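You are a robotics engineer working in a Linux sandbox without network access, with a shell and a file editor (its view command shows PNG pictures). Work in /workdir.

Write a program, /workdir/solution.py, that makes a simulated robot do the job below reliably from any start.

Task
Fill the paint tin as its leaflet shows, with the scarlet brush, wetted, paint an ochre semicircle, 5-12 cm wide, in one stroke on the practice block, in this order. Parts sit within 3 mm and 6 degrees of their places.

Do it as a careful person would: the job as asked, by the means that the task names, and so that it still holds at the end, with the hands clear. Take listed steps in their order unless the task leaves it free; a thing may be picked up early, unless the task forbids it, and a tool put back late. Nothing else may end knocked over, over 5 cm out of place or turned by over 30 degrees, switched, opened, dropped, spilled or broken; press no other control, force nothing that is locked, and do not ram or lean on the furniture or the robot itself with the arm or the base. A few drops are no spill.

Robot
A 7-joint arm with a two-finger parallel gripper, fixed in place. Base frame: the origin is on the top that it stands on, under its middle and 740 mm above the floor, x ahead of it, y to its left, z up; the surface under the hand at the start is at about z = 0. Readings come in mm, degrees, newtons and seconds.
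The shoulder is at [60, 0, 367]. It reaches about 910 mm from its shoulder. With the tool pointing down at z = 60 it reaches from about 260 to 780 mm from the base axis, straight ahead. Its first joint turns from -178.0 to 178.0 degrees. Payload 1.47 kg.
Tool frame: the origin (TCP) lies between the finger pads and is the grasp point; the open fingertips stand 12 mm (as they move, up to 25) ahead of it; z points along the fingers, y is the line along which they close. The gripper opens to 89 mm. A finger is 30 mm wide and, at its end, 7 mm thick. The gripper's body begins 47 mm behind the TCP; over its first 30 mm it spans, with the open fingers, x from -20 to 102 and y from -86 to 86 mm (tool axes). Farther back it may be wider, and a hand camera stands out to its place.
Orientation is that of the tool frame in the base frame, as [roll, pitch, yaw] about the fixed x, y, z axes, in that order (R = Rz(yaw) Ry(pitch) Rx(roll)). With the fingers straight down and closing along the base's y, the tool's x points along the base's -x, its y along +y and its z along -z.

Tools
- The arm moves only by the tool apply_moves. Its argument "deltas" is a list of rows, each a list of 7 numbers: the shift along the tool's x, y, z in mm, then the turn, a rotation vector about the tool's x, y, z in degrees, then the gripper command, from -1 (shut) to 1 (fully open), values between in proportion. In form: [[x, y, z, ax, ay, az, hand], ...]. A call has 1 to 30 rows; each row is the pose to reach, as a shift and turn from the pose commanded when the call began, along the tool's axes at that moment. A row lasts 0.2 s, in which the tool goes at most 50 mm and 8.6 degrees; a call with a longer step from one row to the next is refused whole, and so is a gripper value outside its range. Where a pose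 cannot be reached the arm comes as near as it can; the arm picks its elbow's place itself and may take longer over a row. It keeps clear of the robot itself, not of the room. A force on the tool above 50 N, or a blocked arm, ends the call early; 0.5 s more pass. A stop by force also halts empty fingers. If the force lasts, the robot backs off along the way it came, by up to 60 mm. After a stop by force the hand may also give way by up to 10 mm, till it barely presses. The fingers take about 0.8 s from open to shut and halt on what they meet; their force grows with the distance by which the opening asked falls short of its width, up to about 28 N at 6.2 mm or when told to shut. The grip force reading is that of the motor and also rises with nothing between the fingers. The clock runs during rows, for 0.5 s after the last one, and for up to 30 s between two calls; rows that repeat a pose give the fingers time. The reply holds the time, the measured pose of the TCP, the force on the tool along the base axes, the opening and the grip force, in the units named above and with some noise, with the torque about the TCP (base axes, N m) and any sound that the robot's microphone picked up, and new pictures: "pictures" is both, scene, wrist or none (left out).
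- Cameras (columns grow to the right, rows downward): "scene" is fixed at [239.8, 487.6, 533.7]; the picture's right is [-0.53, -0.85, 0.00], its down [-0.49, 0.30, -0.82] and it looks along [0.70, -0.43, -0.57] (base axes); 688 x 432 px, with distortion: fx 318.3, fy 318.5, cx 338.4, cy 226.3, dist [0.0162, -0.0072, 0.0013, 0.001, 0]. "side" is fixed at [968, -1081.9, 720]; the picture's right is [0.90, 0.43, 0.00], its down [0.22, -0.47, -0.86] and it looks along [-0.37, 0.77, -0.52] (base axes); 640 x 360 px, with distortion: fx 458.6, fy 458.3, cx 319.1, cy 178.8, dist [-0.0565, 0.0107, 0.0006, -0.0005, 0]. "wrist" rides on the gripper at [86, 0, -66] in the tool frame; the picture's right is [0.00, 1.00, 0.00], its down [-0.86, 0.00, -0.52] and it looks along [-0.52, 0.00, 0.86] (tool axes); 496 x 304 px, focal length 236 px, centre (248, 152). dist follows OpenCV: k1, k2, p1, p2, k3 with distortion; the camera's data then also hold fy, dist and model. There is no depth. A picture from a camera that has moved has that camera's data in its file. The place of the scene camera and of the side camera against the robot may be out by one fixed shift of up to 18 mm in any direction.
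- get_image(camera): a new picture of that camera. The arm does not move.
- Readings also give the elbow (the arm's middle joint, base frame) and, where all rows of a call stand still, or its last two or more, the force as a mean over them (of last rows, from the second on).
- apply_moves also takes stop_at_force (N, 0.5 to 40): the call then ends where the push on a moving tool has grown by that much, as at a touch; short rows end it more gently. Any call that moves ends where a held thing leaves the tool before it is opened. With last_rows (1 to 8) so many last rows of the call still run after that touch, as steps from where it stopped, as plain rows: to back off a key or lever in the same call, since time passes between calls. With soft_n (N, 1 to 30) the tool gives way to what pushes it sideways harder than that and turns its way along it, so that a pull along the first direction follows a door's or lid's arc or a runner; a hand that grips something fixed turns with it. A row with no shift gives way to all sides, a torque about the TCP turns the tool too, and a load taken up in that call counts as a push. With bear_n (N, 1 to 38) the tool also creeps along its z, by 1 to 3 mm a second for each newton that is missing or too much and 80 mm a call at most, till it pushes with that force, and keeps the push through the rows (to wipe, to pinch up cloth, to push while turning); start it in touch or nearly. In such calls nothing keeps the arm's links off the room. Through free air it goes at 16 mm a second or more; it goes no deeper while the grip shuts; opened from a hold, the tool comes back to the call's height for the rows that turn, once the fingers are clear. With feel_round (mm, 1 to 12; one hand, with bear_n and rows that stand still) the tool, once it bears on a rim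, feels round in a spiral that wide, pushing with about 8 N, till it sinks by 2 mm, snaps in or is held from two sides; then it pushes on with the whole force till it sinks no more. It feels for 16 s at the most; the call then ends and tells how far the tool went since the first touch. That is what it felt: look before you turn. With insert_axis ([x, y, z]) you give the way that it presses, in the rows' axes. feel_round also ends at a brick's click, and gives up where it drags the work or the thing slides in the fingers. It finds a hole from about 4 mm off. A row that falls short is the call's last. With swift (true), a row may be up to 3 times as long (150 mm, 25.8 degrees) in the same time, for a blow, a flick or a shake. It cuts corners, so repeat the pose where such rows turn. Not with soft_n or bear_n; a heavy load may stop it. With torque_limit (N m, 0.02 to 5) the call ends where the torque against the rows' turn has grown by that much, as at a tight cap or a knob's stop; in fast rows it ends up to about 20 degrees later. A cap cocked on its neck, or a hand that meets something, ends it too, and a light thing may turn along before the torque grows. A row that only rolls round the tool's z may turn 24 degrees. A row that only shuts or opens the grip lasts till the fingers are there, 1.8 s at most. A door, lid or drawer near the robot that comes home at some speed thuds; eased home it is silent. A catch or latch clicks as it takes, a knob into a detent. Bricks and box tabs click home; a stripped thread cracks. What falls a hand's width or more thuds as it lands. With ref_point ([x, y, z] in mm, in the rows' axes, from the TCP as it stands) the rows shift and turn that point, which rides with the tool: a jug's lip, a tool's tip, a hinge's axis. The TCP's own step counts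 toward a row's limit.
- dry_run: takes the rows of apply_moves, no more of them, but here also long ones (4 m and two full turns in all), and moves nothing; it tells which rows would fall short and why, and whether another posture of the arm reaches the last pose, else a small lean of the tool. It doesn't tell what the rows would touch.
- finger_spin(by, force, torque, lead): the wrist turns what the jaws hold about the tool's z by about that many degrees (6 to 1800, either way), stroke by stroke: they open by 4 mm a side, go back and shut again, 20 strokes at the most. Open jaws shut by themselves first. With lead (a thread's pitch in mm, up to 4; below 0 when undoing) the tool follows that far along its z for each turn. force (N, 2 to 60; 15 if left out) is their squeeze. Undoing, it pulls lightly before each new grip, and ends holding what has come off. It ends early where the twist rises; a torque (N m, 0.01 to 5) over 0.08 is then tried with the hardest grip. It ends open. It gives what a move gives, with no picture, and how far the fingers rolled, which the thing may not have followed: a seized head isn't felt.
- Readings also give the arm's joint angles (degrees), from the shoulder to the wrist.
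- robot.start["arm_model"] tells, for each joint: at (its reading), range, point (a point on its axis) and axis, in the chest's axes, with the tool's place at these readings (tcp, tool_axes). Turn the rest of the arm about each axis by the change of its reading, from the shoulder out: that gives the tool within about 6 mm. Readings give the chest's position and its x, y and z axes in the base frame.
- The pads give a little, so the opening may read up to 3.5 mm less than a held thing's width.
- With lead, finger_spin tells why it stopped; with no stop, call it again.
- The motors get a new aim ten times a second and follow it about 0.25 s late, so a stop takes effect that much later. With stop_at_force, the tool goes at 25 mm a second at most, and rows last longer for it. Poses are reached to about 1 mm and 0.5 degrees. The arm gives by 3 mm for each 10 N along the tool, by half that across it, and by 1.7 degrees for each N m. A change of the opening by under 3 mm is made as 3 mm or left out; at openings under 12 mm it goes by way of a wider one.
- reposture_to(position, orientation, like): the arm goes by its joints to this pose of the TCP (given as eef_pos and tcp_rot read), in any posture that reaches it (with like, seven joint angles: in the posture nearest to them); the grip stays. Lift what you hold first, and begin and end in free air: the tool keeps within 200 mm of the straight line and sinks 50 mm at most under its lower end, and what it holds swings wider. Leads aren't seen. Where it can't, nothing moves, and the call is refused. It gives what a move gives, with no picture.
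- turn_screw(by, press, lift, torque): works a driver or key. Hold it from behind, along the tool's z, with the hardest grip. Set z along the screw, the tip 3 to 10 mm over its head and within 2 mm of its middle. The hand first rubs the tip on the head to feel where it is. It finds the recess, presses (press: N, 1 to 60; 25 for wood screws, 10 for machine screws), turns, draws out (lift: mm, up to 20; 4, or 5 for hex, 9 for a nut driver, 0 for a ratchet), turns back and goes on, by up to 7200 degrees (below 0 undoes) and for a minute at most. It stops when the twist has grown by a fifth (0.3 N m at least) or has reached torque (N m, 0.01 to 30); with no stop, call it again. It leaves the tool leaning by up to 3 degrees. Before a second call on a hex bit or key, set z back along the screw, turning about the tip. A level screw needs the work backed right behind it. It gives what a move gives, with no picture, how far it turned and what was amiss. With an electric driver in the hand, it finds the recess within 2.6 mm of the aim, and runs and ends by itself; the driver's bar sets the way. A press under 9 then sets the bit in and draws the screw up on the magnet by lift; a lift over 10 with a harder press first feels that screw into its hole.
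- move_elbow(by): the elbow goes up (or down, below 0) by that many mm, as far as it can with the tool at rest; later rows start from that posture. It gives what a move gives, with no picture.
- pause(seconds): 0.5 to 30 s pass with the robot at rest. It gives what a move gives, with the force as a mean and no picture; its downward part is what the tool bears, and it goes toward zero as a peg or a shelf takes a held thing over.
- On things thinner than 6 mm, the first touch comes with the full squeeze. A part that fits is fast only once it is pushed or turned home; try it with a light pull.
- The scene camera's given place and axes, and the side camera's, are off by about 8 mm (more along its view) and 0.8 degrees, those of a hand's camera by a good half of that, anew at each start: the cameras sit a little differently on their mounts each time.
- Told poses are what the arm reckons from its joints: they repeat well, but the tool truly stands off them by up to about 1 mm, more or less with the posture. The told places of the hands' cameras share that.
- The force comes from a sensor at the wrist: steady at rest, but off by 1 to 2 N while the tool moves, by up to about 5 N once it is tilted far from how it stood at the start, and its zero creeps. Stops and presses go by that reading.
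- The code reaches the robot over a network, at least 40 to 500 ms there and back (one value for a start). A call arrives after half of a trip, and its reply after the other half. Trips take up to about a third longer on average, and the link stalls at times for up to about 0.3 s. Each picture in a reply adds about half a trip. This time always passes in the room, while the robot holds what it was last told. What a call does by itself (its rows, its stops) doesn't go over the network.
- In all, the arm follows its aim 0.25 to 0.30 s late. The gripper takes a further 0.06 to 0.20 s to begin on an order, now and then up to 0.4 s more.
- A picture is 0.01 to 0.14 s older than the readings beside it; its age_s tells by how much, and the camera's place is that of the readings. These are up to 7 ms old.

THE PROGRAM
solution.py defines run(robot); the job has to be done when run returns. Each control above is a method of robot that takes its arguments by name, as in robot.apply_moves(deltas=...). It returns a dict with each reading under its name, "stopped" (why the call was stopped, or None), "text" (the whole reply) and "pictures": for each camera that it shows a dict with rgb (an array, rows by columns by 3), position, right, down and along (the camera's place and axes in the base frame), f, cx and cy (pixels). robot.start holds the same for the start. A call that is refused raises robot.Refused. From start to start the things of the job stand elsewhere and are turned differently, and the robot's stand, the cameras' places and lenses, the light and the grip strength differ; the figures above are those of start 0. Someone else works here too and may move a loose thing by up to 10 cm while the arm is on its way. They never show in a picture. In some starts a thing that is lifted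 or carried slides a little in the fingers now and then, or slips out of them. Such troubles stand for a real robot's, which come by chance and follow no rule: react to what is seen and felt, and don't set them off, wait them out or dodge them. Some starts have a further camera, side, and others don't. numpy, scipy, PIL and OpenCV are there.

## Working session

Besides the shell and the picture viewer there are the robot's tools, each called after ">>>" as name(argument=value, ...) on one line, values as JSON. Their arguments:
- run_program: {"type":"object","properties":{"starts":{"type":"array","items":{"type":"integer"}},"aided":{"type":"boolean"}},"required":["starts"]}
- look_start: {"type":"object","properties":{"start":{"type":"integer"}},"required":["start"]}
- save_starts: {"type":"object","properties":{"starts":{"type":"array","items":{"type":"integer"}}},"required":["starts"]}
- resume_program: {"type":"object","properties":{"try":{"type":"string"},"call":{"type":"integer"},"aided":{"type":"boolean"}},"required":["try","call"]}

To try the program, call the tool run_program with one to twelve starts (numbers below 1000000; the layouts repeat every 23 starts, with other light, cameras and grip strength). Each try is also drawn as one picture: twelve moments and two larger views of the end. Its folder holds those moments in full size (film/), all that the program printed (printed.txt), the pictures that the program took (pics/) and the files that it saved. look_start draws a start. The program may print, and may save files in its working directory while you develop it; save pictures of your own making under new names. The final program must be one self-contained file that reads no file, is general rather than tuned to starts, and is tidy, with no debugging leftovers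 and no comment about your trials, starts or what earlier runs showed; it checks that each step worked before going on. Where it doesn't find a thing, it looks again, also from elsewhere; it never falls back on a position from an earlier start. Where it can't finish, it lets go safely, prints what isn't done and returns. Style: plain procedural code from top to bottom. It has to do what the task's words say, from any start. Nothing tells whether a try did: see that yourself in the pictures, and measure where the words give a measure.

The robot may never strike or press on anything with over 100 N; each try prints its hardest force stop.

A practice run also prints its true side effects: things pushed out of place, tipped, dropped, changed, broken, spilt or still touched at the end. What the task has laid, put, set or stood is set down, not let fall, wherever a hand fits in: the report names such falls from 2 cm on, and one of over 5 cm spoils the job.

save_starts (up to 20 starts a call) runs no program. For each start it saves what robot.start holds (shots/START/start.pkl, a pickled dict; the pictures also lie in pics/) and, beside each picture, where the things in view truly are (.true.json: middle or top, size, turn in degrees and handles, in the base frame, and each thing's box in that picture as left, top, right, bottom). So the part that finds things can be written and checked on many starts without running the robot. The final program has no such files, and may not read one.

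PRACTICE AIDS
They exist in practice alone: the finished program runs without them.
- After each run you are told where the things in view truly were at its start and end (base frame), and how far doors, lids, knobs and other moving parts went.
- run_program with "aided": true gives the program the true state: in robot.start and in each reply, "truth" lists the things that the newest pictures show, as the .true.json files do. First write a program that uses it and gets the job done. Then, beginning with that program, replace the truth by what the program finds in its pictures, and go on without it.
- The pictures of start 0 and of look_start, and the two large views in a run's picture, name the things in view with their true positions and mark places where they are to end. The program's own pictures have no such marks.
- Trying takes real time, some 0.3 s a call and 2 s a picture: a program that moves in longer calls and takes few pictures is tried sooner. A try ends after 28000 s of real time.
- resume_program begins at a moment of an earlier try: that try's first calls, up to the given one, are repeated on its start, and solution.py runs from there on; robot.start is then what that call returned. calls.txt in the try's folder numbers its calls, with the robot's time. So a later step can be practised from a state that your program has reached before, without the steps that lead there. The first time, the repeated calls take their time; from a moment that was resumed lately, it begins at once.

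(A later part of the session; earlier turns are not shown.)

```bash
cd /workdir; cat dev/p/a_head.py dev/p/b_arm.py dev/p/c_cam.py
```

```text
"""Fill the paint tin as its leaflet shows, then paint an ochre semicircle on the practice block.

Lengths are in mm and angles in degrees. A pose is a pair (position, rotation matrix) in the base
frame. The tin's own frame has x along the rows of wells and y towards the open lid.
"""
import itertools

import cv2
import numpy as np
from scipy.ndimage import binary_fill_holes, distance_transform_edt, gaussian_filter1d
from scipy.optimize import least_squares
from scipy.spatial.transform import Rotation

# The leaflet's order: the row by the hinge from left to right, then the front row, then the tube.
NAMES = ["lemon yellow", "yellow ochre", "orange", "cadmium red", "rose", "violet",
         "cobalt blue", "turquoise", "sap green", "burnt umber", "lamp black", "chinese white"]
COLOURS = np.array([[235, 215, 30], [190, 140, 45], [238, 110, 20], [210, 35, 30], [225, 90, 160],
                    [95, 45, 150], [35, 70, 185], [25, 150, 155], [60, 135, 35], [100, 58, 35],
                    [35, 35, 38], [235, 235, 228]], float)
HUES = np.array([60, 38, 20, 0, -45, -105, -129, -175, 108])
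OCHRE, UMBER, BLACK, WHITE = 1, 9, 10, 11
EDGE_CONTRAST = 1.2
MAT_GREY = (105, 113, 110)

# Sizes of the things. Heights count from the table top.
MAT_TOP, TRAY_TOP, WELL_FLOOR, CHART_TOP, PAPER_TOP, CUP_TOP = 12.0, 21.0, 16.0, 14.0, 20.0, 62.0
TRAY = np.array([79.15, 60.05])
TIN_PARTS = {"tray": ((-81, -62), (81, 71, TRAY_TOP)), "lid": ((-81, 62), (81, 188, CHART_TOP + 0.5)),
             "left rim": ((-81, 62), (-74, 188, TRAY_TOP)), "right rim": ((74, 62), (81, 188, TRAY_TOP)),
             "far rim": ((-81, 179), (81, 188, TRAY_TOP))}
WELLS = np.array([[-59.5 + 23.8 * i, y] for y in (36.0, -10.0) for i in range(6)])
SWATCHES = np.array([[-59.7 + 23.9 * i, y, CHART_TOP] for y in (160.2, 105.0) for i in range(6)])
GROOVE = np.array([0.0, -46.5])
PAN, PAINT, LETTERING, STRIPE = np.array([9.5, 15.0, 5.5]), (8.2, 13.7), 2.0, -2.2
BLOCK = np.array([85.0, 62.5])
CUP_RADIUS, TUBE_LEVEL, BRUSH_LEVEL = 33.0, 24.0, 27.0
TUBE_RADIUS, BAND, GROOVE_LEVEL = 4.5, 45.0, 20.5
RESTS = {"tube": ((-35.5, 35.5), (4.5, 10, 12.5)), "brush": ((-31, 49), (6, 15, 14))}
BENCH_LOW, BENCH_HIGH, LEAFLET_LEAN = (-450, -310), (450, 290), 25.0

# Places on the brush, from its tip; the angles by which it pivots in the fingers; the figure it paints.
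TUFT, FERRULE_END, BRUSH_GRIP = 10.0, 46.0, 98.0
RUB_FEED, STROKE_FEED, LAST_SLOPE = 6.0, 64.0, 19.0
FIGURE_RADIUS, FIGURE_PLACES = 30.0, [(-40, -28), (40, -28), (-40, 28), (40, 28)]

# The hand: its camera, and how far the fingertips stand ahead of the TCP at each opening.
CAMERA_AT = np.array([86.0, 0.0, -66.0])
CAMERA_AXES = Rotation.from_matrix([[0, -0.8557, -0.5175], [1, 0, 0], [0, -0.5175, 0.8557]]).as_matrix()
TIP_GAPS, TIP_AHEAD = [0, 9, 19, 30, 40, 50, 70, 89], [24.5, 25.2, 25.3, 25.0, 24.1, 22.9, 19.0, 12.0]
UP = np.array([0.0, 0.0, 1.0])

# Things are carried with their lowest point at HOVER, over everything but the cup.
CLUTTER_TOP, HOVER = 35.0, 46.0

S = {}


class Trouble(Exception):
    """A step did not work out; the caller may look again and retry."""


# ---------------------------------------------------------------- geometry

def turn(axis, degrees):
    return cv2.Rodrigues(np.asarray(axis, float) * np.radians(degrees))[0]


def about_x(degrees):
    return turn([1, 0, 0], degrees)


def about_y(degrees):
    return turn([0, 1, 0], degrees)


def about_z(degrees):
    return turn([0, 0, 1], degrees)


def rotation_vector(R):
    return Rotation.from_matrix(R).as_rotvec(degrees=True)


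def unit(v):
    return np.asarray(v, float) / np.linalg.norm(v)


def wrap(degrees, period=360):
    return (degrees + period / 2) % period - period / 2


def heading(v):
    return float(np.degrees(np.arctan2(v[1], v[0])))


def hand_down(yaw, tilt=0.0):
    """Fingers down with the camera on the side that yaw points to; a positive tilt lifts the camera."""
    return about_z(yaw) @ np.diag([1.0, -1.0, -1.0]) @ about_y(tilt)


def flat_pose(x, y, yaw, z=0.0):
    return np.array([x, y, z], float), about_z(yaw)


def to_base(pose, points):
    return np.asarray(points, float) @ pose[1].T + pose[0]


def to_local(pose, points):
    return (np.asarray(points, float) - pose[0]) @ pose[1]


def grid_points(*axes):
    return np.array(list(itertools.product(*axes)), float)


def tip_ahead(gap):
    return float(np.interp(gap, TIP_GAPS, TIP_AHEAD))


# ---------------------------------------------------------------- arm model

def learn_arm(start):
    model, chest = start["arm_model"], np.array(start["chest position"])
    S["arm"] = {"at": np.array(model["at"]), "range": np.array(model["range"]),
                "point": np.array(model["point"]) + chest,
                "axis": np.array([unit(a) for a in model["axis"]]),
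                "tcp": np.array(model["tcp"]) + chest,
                "tool": Rotation.from_matrix(np.array(model["tool_axes"]).T).as_matrix()}
    S["shoulder"] = S["arm"]["point"][1]


def forward(q):
    """The tool's position and rotation, and each joint's point and axis."""
    arm, R, t = S["arm"], np.eye(3), np.zeros(3)
    points, axes = np.empty((7, 3)), np.empty((7, 3))
    for i in range(7):
        points[i], axes[i] = R @ arm["point"][i] + t, R @ arm["axis"][i]
        R = R @ turn(arm["axis"][i], q[i] - arm["at"][i])
        t = points[i] - R @ arm["point"][i]
    return R @ arm["tcp"] + t, R @ arm["tool"], points, axes


def solve_near(p, R, seed, tidy=False):
    """Joint angles for a pose, from a seed; tidy also brings the elbow over the arm's plane."""
    q, weight = np.array(seed, float), np.array([0, 0, 1, 0, 0.25, 0, 0])
    for step in range(45):
        here, axes_now, points, axes = forward(q)
        error = np.r_[p - here, 200 * cv2.Rodrigues(R @ axes_now.T)[0].ravel()]
        miss = np.linalg.norm(error)
        if miss < 0.2 and (not tidy or step > 10):
            return q
        if step > 20 and miss > 15:
            return None
        J = np.r_[np.cross(axes, here - points).T, 200 * axes.T]
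        change = np.degrees(J.T @ np.linalg.solve(J @ J.T + 16 * np.eye(6), error))
        if tidy and step < 14:
            null = np.linalg.svd(J)[2][-1]
            change -= null * np.clip(0.7 * (null @ (weight * q)) / (null @ (weight * null) + 0.02), -10, 10)
        q += change * min(1.0, 25 / max(np.abs(change).max(), 1e-9))
    return None


def within_limits(q, margin=4.0):
    low, high = S["arm"]["range"].T
    return q is not None and np.all(q > low + margin) and np.all(q < high - margin) and q[3] > 28


def postures(p, R):
    """The elbow-up postures that reach a pose, the plainest first."""
    wrist = p - 247 * R[:, 2] - S["shoulder"]
    if np.linalg.norm(wrist) > 715:
        return []
    found, steep = [], R[2, 2] < -0.9
    for fifth, sixth in ((0, 30 * steep), (90, 60), (-90, 60)):
        if steep and any(abs(q[2]) < 15 for q in found):
            break
        q = np.array([heading(wrist), 25, 0, 120, fifth, sixth, 0.0])
        M = forward(q)[1].T @ R
        q[6] = np.degrees(np.arctan2(M[1, 0] - M[0, 1], M[0, 0] + M[1, 1]))
        q = solve_near(p, R, q, tidy=True)
        if q is not None:
            q[::2] = wrap(q[::2])
            if within_limits(q) and abs(q[2]) < 60 and all(np.abs(q - k).max() > 15 for k in found):
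                found.append(q)
    return sorted(found, key=awkwardness)


def awkwardness(q):
    return (0.3 * abs(q[2]) + 0.15 * abs(q[4]) + max(0, 55 - q[3]) + 2 * max(0, q[3] - 170)
            + 0.5 * max(0, abs(q[2]) - 25) + max(0, abs(q[6]) - 150) + max(0, abs(q[4]) - 150) + max(0, -q[5] - 75))


# ---------------------------------------------------------------- obstacles

def add_box(name, pose, half, margin=1.0):
    S["boxes"][name] = (np.array(pose[0], float), np.array(pose[1], float), np.array(half, float), margin)
    S["packed"] = {}


def drop_box(name):
    S["boxes"].pop(name, None)
    S["packed"] = {}


def box_between(name, frame, low, high, margin=1.0):
    low, high = np.array(low, float), np.array(high, float)
    add_box(name, (to_base(frame, (low + high) / 2), frame[1]), (high - low) / 2, margin)


def room_around(balls, ignore=()):
    """The least free distance between balls (x, y, z, radius) and the known obstacles."""
    key = tuple(ignore)
    if key not in S["packed"]:
        kept = [box for name, box in S["boxes"].items() if name not in ignore]
        S["packed"][key] = [np.array(column) for column in zip(*kept)]
    centre, axes, half, margin = S["packed"][key]
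    over = np.abs((balls[None, :, :3] - centre[:, None]) @ axes) - half[:, None]
    distance = np.linalg.norm(np.maximum(over, 0), axis=2) + np.minimum(over.max(axis=2), 0)
    return float((distance - balls[:, 3] - margin[:, None]).min())


def hand_balls(gap):
    """Balls in the tool frame that cover the hand at an opening."""
    key = round(gap)
    if key not in S["hands"]:
        tip, half = tip_ahead(key), key / 2
        side = [[x, half + y, tip - z, 0] for x in (-15, -7.5, 0, 7.5, 15)
                for y, z in ((0, 0), (7, 0), (0, 7), (7, 7), (0, 16), (13, 16), (13, 30), (0, 30))]
        side += [[x, half + 8, tip - 48, 12] for x in (-8, 8)]
        side += [[0, half * 0.85 + 26, tip - 60, 13], [0, half * 0.72 + 43, tip - 78, 14]]
        side += [[x, y, -49, 3] for x in (-23, 23) for y in (0, 25, 49)]
        side += [[0, 26, -74, 29], [0, 22, -106, 35], [0, 16, -136, 40]]
        middle = [[91, 0, -83, 24], [60, 0, -108, 14], [-42, 0, -102, 30],
                  [0, 0, -172, 52], [0, 0, -215, 46], [0, 0, -255, 48]]
        S["hands"][key] = np.r_[side, np.array(side) * [1, -1, 1, 1], middle]
    return S["hands"][key]


def hand_room(p, R, gap, ignore=(), load=None):
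    balls = hand_balls(gap) if load is None else np.r_[hand_balls(gap), load]
    return room_around(np.c_[balls[:, :3] @ R.T + p, balls[:, 3]], ignore)


def arm_room(points):
    along = np.linspace(0, 1, 5)[:, None]
    return room_around(np.c_[points[5] + along * (points[3] - points[5]), [68, 78, 72, 72, 80]], ("column",))


def posture_room(q, gap, ignore=(), load=None):
    p, R, points, _ = forward(q)
    return min(hand_room(p, R, gap, ignore, load), arm_room(points))


def posture_for(p, R, gap, ignore=(), load=None, room=0.0):
    """A posture for the pose in which hand and arm are free, or None."""
    if hand_room(p, R, gap, ignore, load) >= room:
        for q in postures(p, R):
            if arm_room(forward(q)[2]) >= 0:
                return q
    return None


def follow_poses(q, poses, gap, ignore=(), load=None, room=0.0):
    """The posture after passing through the poses from q, or None if one is blocked or out of reach."""
    for p, R in poses:
        q = solve_near(p, R, q)
        if not within_limits(q, 2) or posture_room(q, gap, ignore, load) < room:
            return None
    return q


def stand_obstacles():
    base = flat_pose(0, 0, 0)
    box_between("table", base, [-2000, -2000, -100], [2000, 2000, 0])
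    box_between("stand", base, [-141, -132, 67], [141, 219, 101], 4)
    box_between("foot", base, [-100, -100, 0], [100, 110, 70], 4)
    box_between("column", base, [-15, -75, 100], [135, 75, 470], 8)
    box_between("post", base, [-135, 140, 100], [-65, 210, 900], 8)


# ---------------------------------------------------------------- moving

def command(name, **arguments):
    try:
        reply = getattr(S["robot"], name)(**arguments)
    except S["robot"].Refused as refusal:
        raise Trouble(f"{name} was refused: {refusal}")
    S["now"] = reply
    return reply


def tool_pose():
    now = S["now"]
    return np.array(now["eef_pos"], float), Rotation.from_euler("xyz", now["tcp_rot"], degrees=True).as_matrix()


def joints():
    return np.array(S["now"]["joint angles"], float)


def opening():
    return float(S["now"]["finger_gap"])


def run_rows(poses, **options):
    """One call through the poses; tells whether something stopped it."""
    here, axes = tool_pose()
    rows = [[float(v) for v in (*(axes.T @ (p - here)), *rotation_vector(axes.T @ R), S["grip"])]
            for p, R in poses]
    return bool(command("apply_moves", deltas=rows, **options)["stopped"])


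def move_to(p, R=None, step=30.0, **options):
    """Move straight to a pose; tells whether something stopped the move."""
    while True:
        here, axes = tool_pose()
        spin = rotation_vector(axes.T @ (axes if R is None else R))
        count = int(max(1, np.ceil(np.linalg.norm(p - here) / step), np.ceil(np.linalg.norm(spin) / 7)))
        parts = [i / count for i in range(1, min(count, 29) + 1)]
        poses = [(here + (p - here) * t, axes @ turn(spin, t)) for t in parts + parts[-1:]]
        stopped = run_rows(poses, **options)
        if stopped or count <= 29:
            return stopped


def move_by(shift, step=30.0, **options):
    return move_to(tool_pose()[0] + shift, None, step, **options)


def set_opening(gap):
    S["grip"] = float(np.clip(gap / 44.5 - 1, -1, 1))
    run_rows([tool_pose()] * 2)


def way_is_free(route, gap, load):
    """Whether the straight joint moves through the postures keep off all obstacles."""
    first, last = (posture_room(q, gap, (), load) for q in (route[0], route[-1]))
    start, end = forward(route[0])[0], forward(route[-1])[0]
    for a, b in zip(route, route[1:]):
        count = int(np.ceil(np.abs((b - a) * [3, 3, 2, 2, 1, 1, 0.5]).max() / 4)) + 1
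        for t in np.arange(1, count + 1) / count:
            q = a + t * (b - a)
            p = forward(q)[0]
            need = min(7, first - 1 + 0.1 * np.linalg.norm(p - start), last - 1 + 0.1 * np.linalg.norm(p - end))
            if posture_room(q, gap, (), load) < need:
                return False
    return True


def plan_way(begin, goal, gap, load):
    """Postures from begin to goal, over the lowest of several arches that is free."""
    start, end = forward(begin)[0], forward(goal)[0]
    count = int(np.ceil(np.abs((goal - begin) * [1 / 30, 1 / 25, 1 / 45, 1 / 40, 1 / 60, 1 / 45, 1 / 165]).max()))
    for lift, pull in ((0, 0), (20, 0), (45, 0), (45, 70), (90, 0), (90, 90), (160, 60), (160, 170), (240, 220)):
        parts = [i / count for i in range(1, count)]
        route = [begin]
        for t in ([0] + parts + [1] if lift else parts):
            q = begin + t * (goal - begin)
            p, R = forward(q)[:2]
            outward = (p - S["shoulder"]) * [1, 1, 0]
            p = p - unit(outward) * np.clip(np.linalg.norm(outward) - 330, -pull, pull)
            p[2] = start[2] + t * (end[2] - start[2]) + lift
            route.append(solve_near(p, R, q))
        route.append(goal)
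        if all(within_limits(q, 1) for q in route[1:]) and way_is_free(route, gap, load):
            return route[1:]
    return None


def swing_to(q):
    """Go by the joints to a posture, or in rows along the same way if that is refused; True if it was stopped."""
    p, R = forward(q)[:2]
    try:
        return bool(command("reposture_to", position=p.tolist(), like=q.tolist(),
< truncated lines 376-456 >
...view["centre"]) / view["focal"]
    return np.concatenate([flat, np.ones_like(flat[..., :1])], axis=-1) @ view["pose"][1].T


def on_level(view, pixel, z):
    origin, line = view["pose"][0], sight_line(view, pixel)
    return origin + line * (z - origin[2]) / line[..., 2:]


def sample(image, pixels, outside=0):
    """An image's values at pixel positions (an array of any shape whose last axis is column, row)."""
    flat = pixels.reshape(-1, 2).astype(np.float32)
    count = len(flat)
    flat = np.r_[flat, np.zeros((-count % 1024, 2), np.float32)].reshape(-1, 1024, 2)
    values = cv2.remap(image, flat, None, cv2.INTER_LINEAR, borderValue=(outside,) * 4)
    return values.reshape(-1, *image.shape[2:])[:count].reshape(pixels.shape[:-1] + image.shape[2:])


def seen_at(view, points):
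    """The colours at points in space, and where they are in the picture and not hidden."""
    pixels = project(view, points)
    return sample(view["rgb"], pixels), sample(view["hidden"] * np.float32(1), pixels, 1) < 0.01


def level_grid(frame, low, high, z, pitch):
    x, y = np.meshgrid(np.arange(low[0], high[0] + 1e-6, pitch), np.arange(low[1], high[1] + 1e-6, pitch))
    return to_base(frame, np.dstack([x, y, np.full_like(x, z)]))


def look_posture(target, distance, slant=None, aside=0.0):
    """A posture that has the target in the clear part of the picture, seen along about the given direction."""
    slant = -UP if slant is None else unit(slant)
    outward = heading(target - S["shoulder"])
    options = []
    for yaw, tilt in itertools.product(range(-180, 180, 20), (-30, -15, 0, 15, 30, 45, 60)):
        R = hand_down(outward + yaw, tilt)
        line = R @ CAMERA_AXES @ unit([0, -0.08 + aside, 1])
        off = np.degrees(np.arccos(np.clip(line @ slant, -1, 1)))
        options.append((off + 0.15 * abs(tilt), target - distance * line - R @ CAMERA_AT, R))
    best = (np.inf, None)
    for cost, p, R in sorted(options, key=lambda option: option[0]):
        if cost > best[0] - 3:
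            break
        q = posture_for(p, R, opening(), load=S["load"], room=12)
        if q is not None and not stand_hides(p + R @ CAMERA_AT, target):
            best = min(best, (cost + 0.35 * effort(q), q), key=lambda option: option[0])
    return best[1]


def stand_hides(eye, points, margin=8.0):
    """Where the robot's own stand lies between the eye and the points."""
    hidden = np.zeros(np.shape(points)[:-1], bool)
    for name in ("stand", "foot", "column"):
        centre, _, half, _ = S["boxes"][name]
        ends = np.array([centre + side * (half + margin) - points for side in (-1, 1)]) / (eye - points + 1e-9)
        hidden |= np.maximum(ends.min(axis=0).max(axis=-1), 0) < np.minimum(ends.max(axis=0).min(axis=-1), 1)
    return hidden


def look_at(target, distance, slant=None, aside=0.0):
    for farther in (0, 40, 90, 160):
        q = look_posture(np.asarray(target, float), distance + farther, slant, aside)
        if q is not None:
            travel(q)
            return look()
    raise Trouble("no place to look from")


def contrasts(rgb):
    red, green, blue = rgb[..., 0], rgb[..., 1], rgb[..., 2]
    return np.stack([(red + green + blue) / 3, red - green, 0.8 * ((red + green) / 2 - blue)], axis=-1)


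def from_above(views, points):
    """The colours at level points, each from the picture that shows it most steeply, and where any does."""
    rgb, nearest = np.zeros(points.shape, np.float32), np.full(points.shape[:-1], np.inf)
    for view in views:
        colour, visible = seen_at(view, points)
        aside = np.linalg.norm((points - view["pose"][0])[..., :2], axis=-1)
        better = visible & (aside < nearest) & ~stand_hides(view["pose"][0], points, 2)
        rgb[better], nearest[better] = colour[better], aside[better]
    return rgb, np.isfinite(nearest)


def filled(rgb, known):
    """The picture with each unknown spot in the colour of the nearest known one."""
    rows, columns = distance_transform_edt(~known, return_distances=False, return_indices=True)
    return np.where(known[..., None], rgb, cv2.blur(rgb[rows, columns], (15, 15)))


def best_matches(views, draw, radius, z, frame, reach, pitch, yaws, count=1, skip=None):
    """Where a flat drawing fits the pictures best: a list of (score, pose), best first.

    draw(x, y) gives the drawing's colours at points of its own frame, with NaN outside it.
    """
    radius, reach = np.ceil(np.array([radius, reach]) / pitch) * pitch
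    x, y = np.meshgrid(*[np.arange(-radius, radius + pitch / 2, pitch)] * 2)
    points = level_grid(frame, (-reach - radius,) * 2, (reach + radius,) * 2, z, pitch)
    rgb, visible = from_above(views, points)
    if skip is not None:
        visible &= ~skip(points)
    if not visible.any():
        return [(0.0, frame)]
    rgb = filled(rgb, visible)
    image = contrasts(rgb).astype(np.float32)
    scores = []
    for yaw in yaws:
        c, s = np.cos(np.radians(yaw)), np.sin(np.radians(yaw))
        drawing = contrasts(draw(c * x + s * y, c * y - s * x))
        inside = np.isfinite(drawing[..., 0]).astype(np.float32)
        drawing = np.nan_to_num(drawing - np.nanmean(drawing, axis=(0, 1))).astype(np.float32)
        sums = [cv2.matchTemplate(image[..., k], inside, cv2.TM_CCORR) for k in range(3)]
        spread = cv2.matchTemplate((image ** 2).sum(axis=2), inside, cv2.TM_CCORR)
        spread = np.maximum(spread - sum(v ** 2 for v in sums) / inside.sum(), 0) + 150 * inside.sum()
        scores.append(cv2.matchTemplate(image, drawing, cv2.TM_CCORR) / np.sqrt(spread * (drawing ** 2).sum()))
    scores, found = np.array(scores), []
    for _ in range(count):
        k, row, column = np.unravel_index(scores.argmax(), scores.shape)
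        place = to_base(frame, [column * pitch - reach, row * pitch - reach, 0]) * [1, 1, 0]
        found.append((float(scores[k, row, column]), (place, frame[1] @ about_z(yaws[k]))))
        near = int(80 / pitch)
        scores[:, max(0, row - near):row + near, max(0, column - near):column + near] = -1
    return found


def painted(x, layers):
    """A drawing made of (where, colour) layers, the last on top."""
    rgb = np.full(x.shape + (3,), np.nan)
    for where, colour in layers:
        rgb[where] = colour
    return rgb


def within(x, y, centre, half):
    return (np.abs(x - centre[0]) < half[0]) & (np.abs(y - centre[1]) < half[1])


def find_edges(view, points, normals, reach, strength=12.0):
    """Search across each point for the step from bright to dark: (found, pixel, normal in the picture)."""
    steps = np.arange(-reach - 1.5, reach + 1.51, 0.15)
    lines = points[:, None] + normals[:, None] * steps[:, None]
    rgb, visible = seen_at(view, lines)
    fall = -gaussian_filter1d(rgb.mean(axis=2), 3, axis=1, order=1) / 0.15
    fall[:, :8] = fall[:, -8:] = 0
    pixel = project(view, lines[np.arange(len(points)), fall.argmax(axis=1)])
    along = project(view, points + np.cross(normals, UP)) - project(view, points)
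    across = np.c_[-along[:, 1], along[:, 0]] / np.linalg.norm(along, axis=1, keepdims=True)
    return visible.all(axis=1) & (fall.max(axis=1) > strength), pixel, across


def rectangle_outline(half, z, count=22):
    points, normals = [], []
    for axis, side in itertools.product((0, 1), (-1, 1)):
        for t in np.linspace(-0.9, 0.9, count):
            normal = np.eye(3)[axis] * side
            points.append(normal * half[axis] + np.eye(3)[1 - axis] * half[1 - axis] * t + UP * z)
            normals.append(normal)
    return np.array(points), np.array(normals)


# ---------------------------------------------------------------- the tin

def draw_tin(x, y):
    """The open tin from above, about the middle of its hinge, with the pans that are in it."""
    patches = [((0, 62), (94, 136), MAT_GREY), ((0, 62), (82, 125), (35, 38, 50)), ((0, 0), TRAY, (235, 235, 232)),
               ((0, 124), (75, 56), (215, 215, 205)), (GROOVE, (52, 6), (175, 175, 172))]
    for i in range(12):
        patches += [(SWATCHES[i], (9, 16), COLOURS[i]), (WELLS[i], (9, 14), COLOURS[i] if i in S["seated"] else 190)]
    return painted(x, [(within(x, y + 62, centre, half), colour) for centre, half, colour in patches])


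def match_tin(view, frame, reach, pitch, yaws, count=1):
    found = best_matches([view], draw_tin, 160, 18, frame, reach, pitch, yaws, count)
    return [(score, (to_base(pose, [0, -62, 0]), pose[1])) for score, pose in found]


def tin_marks(view, tin, reach):
    """The tray's edges and the middles of the lid's colour patches, as found in a picture."""
    points, normals = rectangle_outline(TRAY, TRAY_TOP)
    found, pixel, across = find_edges(view, to_base(tin, points), normals @ tin[1].T, reach)
    marks = [(points[found], pixel[found], across[found])]
    for swatch in SWATCHES[:WHITE]:
        patch = level_grid(tin, swatch[:2] - [11.5, 19], swatch[:2] + [11.5, 19], CHART_TOP, 0.5)
        rgb, visible = seen_at(view, patch)
        pale = rgb.min(axis=2)
        high, low = np.percentile(pale, (92, 55))
        if visible.all() and high - low > 25:
            weight = np.clip(2 * (high - pale) / (high - low) - 0.5, 0, 1)[..., None]
            middle = project(view, (patch * weight).sum(axis=(0, 1)) / weight.sum())
            marks.append(([swatch] * 2, [middle] * 2, 1.5 * np.eye(2)))
    return [np.concatenate(column) for column in zip(*marks)]


def mark_errors(view, marks, pose, camera=None):
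    points, pixel, across = marks
    return ((project(view, to_base(pose, points), camera) - pixel) * across).sum(axis=1)


def fit_flat(view, pose, find_marks, reaches, height_play):
    """Refine a level pose on one picture: (pose, marks), or None where too little of it fits."""
    x = np.array([*pose[0][:2], heading(pose[1][:, 0]), 0.0])
    for reach in reaches:
        marks = find_marks(view, flat_pose(*x), reach)
        if len(marks[0]) < 20:
            return None
        fit = least_squares(lambda v: np.r_[mark_errors(view, marks, flat_pose(*v)), v[3] / height_play],
                            x, loss="cauchy", f_scale=max(0.5, reach / 5))
        x = fit.x
    good = np.abs(mark_errors(view, marks, flat_pose(*x))) < 1.2
    grip_on_pose = np.linalg.eigvalsh(fit.jac[:, :3].T @ fit.jac[:, :3])[0]
    if good.sum() < 20 or good.mean() < 0.7 or grip_on_pose < 2:
        return None
    return flat_pose(*x), [column[good] for column in marks]


def tin_in_view(view, guess, reach=40, yaws=range(-12, 13, 4)):
    hinge = to_base(guess, [0, 62, 0]) * [1, 1, 0], guess[1]
    for score, pose in match_tin(view, hinge, reach, 2.5, list(yaws)):
        if score > 0.45:
            return fit_flat(view, pose, tin_marks, (7, 4, 2, 2), 0.5 if S["mount"].any() else 20)
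    return None


def set_tin(pose):
    S["tin"] = pose
    for name, (low, high) in TIN_PARTS.items():
        box_between(name, (pose[0] * [1, 1, 0], pose[1]), (*low, 0), high, 0.3)
    for i in S["seated"]:
        add_box(f"well {i}", (to_base(pose, [*WELLS[i], WELL_FLOOR + PAN[2]]), pose[1]), PAN, 0.3)


def guess_tin(views):
    """Likely places of the tin from pictures taken far off, best first."""
    found = []
    for view in views:
        found += match_tin(view, flat_pose(150, 100, 0), 750, 6, list(range(0, 360, 8)), 2)
    found = [(score, pose) for score, pose in found if 200 < np.linalg.norm(pose[0]) < 850]
    support = [sum(s for s, other in found if np.linalg.norm(other[0] - pose[0]) < 50) + score
               for score, pose in found if score > 0.4]
    poses = [pose for score, pose in found if score > 0.4]
    return [poses[k] for k in np.argsort(support)[::-1]]


def find_tin():
    """Look for the tin with the hand's camera, first where the start's pictures suggest."""
    pictures = S["robot"].start["pictures"]
    views = [hand_view(p, tool_pose(), opening()) if name == "wrist" else make_view(p)
             for name, p in pictures.items()]
    bearing = heading(tool_pose()[0] - S["shoulder"])
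    bearings = [heading(pose[0] - S["shoulder"]) for pose in guess_tin(views)[:2]]
    for bearing in bearings + [bearing + k for k in (0, 45, -45, 90, -90)]:
        p = S["shoulder"] * [1, 1, 0] + about_z(bearing) @ [370, 0, 300]
        q = posture_for(p, hand_down(bearing, 35), opening())
        if q is None:
            continue
        travel(q)
        view = look()
        for guess in guess_tin([view]):
            fit = tin_in_view(view, guess)
            if fit is not None:
                return fit[0]
    raise Trouble("the paint tin was not found")


def calibrate(tin):
    """Work out how the hand's camera sits on its mount, from pictures of the tin from all round."""
    shots = []
    for yaw, tilt, distance, aside in ((0, 0, 230, 0.45), (0, 0, 230, 0), (180, 0, 230, -0.45), (180, 0, 230, 0),
                                       (-90, 25, 280, 0.5), (-90, 25, 280, -0.5), (90, 25, 220, 0), (-90, -5, 190, 0),
                                       (45, 25, 250, 0), (135, 25, 250, 0), (-30, 25, 230, 0), (-150, 25, 230, 0)):
        R = hand_down(heading(tin[1][:, 0]) + yaw, tilt)
        p = to_base(tin, [0, 40, 18]) - R @ (CAMERA_AT + distance * CAMERA_AXES @ unit([aside, -0.1, 1]))
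        q = posture_for(p, R, opening(), room=15)
        if q is not None and len(shots) < 8:
            shots.append(q)
    views = []
    for q in sorted(shots, key=lambda q: q[6]):
        travel(q)
        views.append(look())
    return fit_mount(views, tin)


def fit_mount(views, tin):
    def errors(x):
        seen = [mark_errors(view, marks, flat_pose(*x[6:]), mounted(view["told"], x[:6])) for view, marks in fits]
        return np.concatenate(seen + [x[:3] / 10, x[3:6], x[9:] * 2])

    fits = [(view, fit[1]) for view in views for fit in [tin_in_view(view, tin)] if fit is not None]
    if len(fits) < 4:
        raise Trouble("too few clear pictures of the tin")
    x = np.array([0] * 6 + [*tin[0][:2], heading(tin[1][:, 0]), 0])
    for _ in range(3):
        x = least_squares(errors, x, loss="cauchy", f_scale=0.5).x
        fits = [(view, tin_marks({**view, "pose": mounted(view["told"], x[:6])}, flat_pose(*x[6:]), 2))
                for view in views]
    if np.median(np.abs(errors(x))) > 0.5:
        raise Trouble("the pictures of the tin do not agree")
    S["mount"] = x[:6]
    return flat_pose(*x[6:])


def find_tin_again():
    for slant in (None, S["tin"][1] @ [0, 0.5, -1]):
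        view = look_at(to_base(S["tin"], [0, 50, TRAY_TOP]), 300, slant)
        fit = tin_in_view(view, S["tin"], 130, range(-44, 45, 4))
        if fit is not None:
            return set_tin(fit[0])
    return set_tin(find_tin())


def check_tin(view):
    """Measure the tin anew on a close picture; if it is not where it was, find it again and say so."""
    fit = fit_flat(view, S["tin"], tin_marks, (4, 2, 2), 0.5)
    if fit is None or np.linalg.norm(fit[0][0] - S["tin"][0]) > 5:
        find_tin_again()
        return False
    set_tin(fit[0])
    return True
```

```bash
cd /workdir; sed -n 50,82p dev/p/g_fill.py; sed -n 250,290p dev/p/b_arm.py; sed -n 1,55p dev/p/c_cam.py
```

```text
def withdraw(step=20):
    if S["way out"] is not None:
        move_to(S["way out"], None, step)
        S["way out"] = None


def touch_down(p, R, force, beyond=4.0):
    """Lower what is held towards a pose until it touches: how far above the pose that was."""
    move_to(np.array([p[0], p[1], tool_pose()[0][2]]), R)
    move_to(p - beyond * UP, R, 1.5, stop_at_force=force)
    check_hold()
    return tool_pose()[0][2] - p[2]


def let_go(gap):
    set_opening(gap)
    S["load"] = S["held"] = None
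    withdraw()


def carry_to(reach):
    if reach is None:
        raise Trouble("the place cannot be reached")
    travel(reach["hover"])
    S["way out"] = reach["tool"][0] + reach["lift"]
    check_hold()


def free_places(clearance):
    """Level places on the mat or in front of it, with room round them and in easy reach, nearest first."""
    here, places = tool_pose()[0], []
    for place in to_base(S["mat"], grid_points(np.arange(-360, 361, 20), np.arange(-280, 141, 20), (0,))):

def swing_to(q):
    """Go by the joints to a posture, or in rows along the same way if that is refused; True if it was stopped."""
    p, R = forward(q)[:2]
    try:
        return bool(command("reposture_to", position=p.tolist(), like=q.tolist(),
                            orientation=Rotation.from_matrix(R).as_euler("xyz", degrees=True).tolist())["stopped"])
    except Trouble:
        begin = joints()
        count = int(np.abs(q - begin) @ [3, 3, 2, 2, 1, 1, 1] / 7) + 3
        way = [forward(begin + t * (q - begin))[:2] for t in np.linspace(0, 1, count)]
        for first in range(0, count, 20):
            poses = way[first:first + 20]
            if run_rows(poses + poses[-1:]) or np.linalg.norm(tool_pose()[0] - poses[-1][0]) > 5:
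                return True
        return False


def travel(goal):
    """Go through free air to a posture, with whatever is held."""
    begin, gap, load = joints(), opening(), S["load"]
    route = plan_way(begin, goal, gap, load)
    if route is None:
        middle = np.array([(begin[0] + goal[0]) / 2, 0, 0, 130, 0, 50, (begin[6] + goal[6]) / 2])
        legs = plan_way(begin, middle, gap, load), plan_way(middle, goal, gap, load)
        if None in legs:
            raise Trouble("no free way")
        route = legs[0] + legs[1]
    for q in route:
        if swing_to(q):
            raise Trouble(f"the arm stopped on its way ({S['now']['stopped'] or 'it fell short'})")


def effort(q):
    return awkwardness(q) + 0.12 * np.abs((q - joints()) * [1, 1, 1, 1, 1, 1, 0.6]).max()


# ---------------------------------------------------------------- cameras

def make_view(picture):
    axes = Rotation.from_matrix(np.c_[picture["right"], picture["down"], picture["along"]]).as_matrix()
    rgb = np.asarray(picture["rgb"], np.uint8)
    focal = np.array([picture["f"], picture.get("fy", picture["f"])], float)
    centre = np.array([picture["cx"], picture["cy"]], float) - 0.5
    if picture.get("dist") is not None:
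        lens = np.array([[focal[0], 0, centre[0]], [0, focal[1], centre[1]], [0, 0, 1]])
        rgb = cv2.undistort(rgb, lens, np.array(picture["dist"], float))
    told = np.array(picture["position"], float), axes
    return {"rgb": rgb.astype(np.float32), "told": told, "pose": told, "focal": focal, "centre": centre,
            "hidden": np.zeros(rgb.shape[:2], np.uint8)}


def mounted(told, mount):
    return to_base(told, mount[:3]), told[1] @ turn(mount[3:], 1)


def hand_view(picture, tool, gap):
    """A wrist picture with the camera's true place, and a mask of what the fingers and their load hide."""
    view = make_view(picture)
    view["pose"] = mounted(view["told"], S["mount"])
    tip, half = tip_ahead(gap), gap / 2
    parts = [grid_points((-15, 15), (half, half + 7), (tip, tip - 16)),
             grid_points((-15, 15), (half, half + 13), (tip - 16, tip - 45)),
             np.r_[grid_points((-18, 18), (half - 1, half + 18), (tip - 37, tip - 60)),
                   grid_points((-10, 10), (half * 0.72 + 56,), (tip - 70,))]]
    if S["load"] is not None:
        parts.append(np.concatenate([ball[:3] + (ball[3] + 2) * grid_points(*[(-1, 1)] * 3) for ball in S["load"]]))
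    for part, side in itertools.product(parts, (1, -1)):
        outline = project(view, to_base(tool, part * [1, side, 1]))
        cv2.fillConvexPoly(view["hidden"], cv2.convexHull(np.round(outline).astype(np.int32)), 1)
    reach = 5 if S["mount"].any() else 29
    view["hidden"] = cv2.dilate(view["hidden"], np.ones((reach, reach), np.uint8))
    return view


def look():
    reply = command("apply_moves", deltas=[[0, 0, 0, 0, 0, 0, S["grip"]]], pictures="wrist")
    return {**hand_view(reply["pictures"]["wrist"], tool_pose(), opening()), "posture": joints()}


def project(view, points, pose=None):
    local = to_local(pose or view["pose"], points)
    return local[..., :2] / np.maximum(local[..., 2:], 1.0) * view["focal"] + view["centre"]


def sight_line(view, pixel):
    flat = (np.asarray(pixel, float) - view["centre"]) / view["focal"]
    return np.concatenate([flat, np.ones_like(flat[..., :1])], axis=-1) @ view["pose"][1].T


def on_level(view, pixel, z):
    origin, line = view["pose"][0], sight_line(view, pixel)
```

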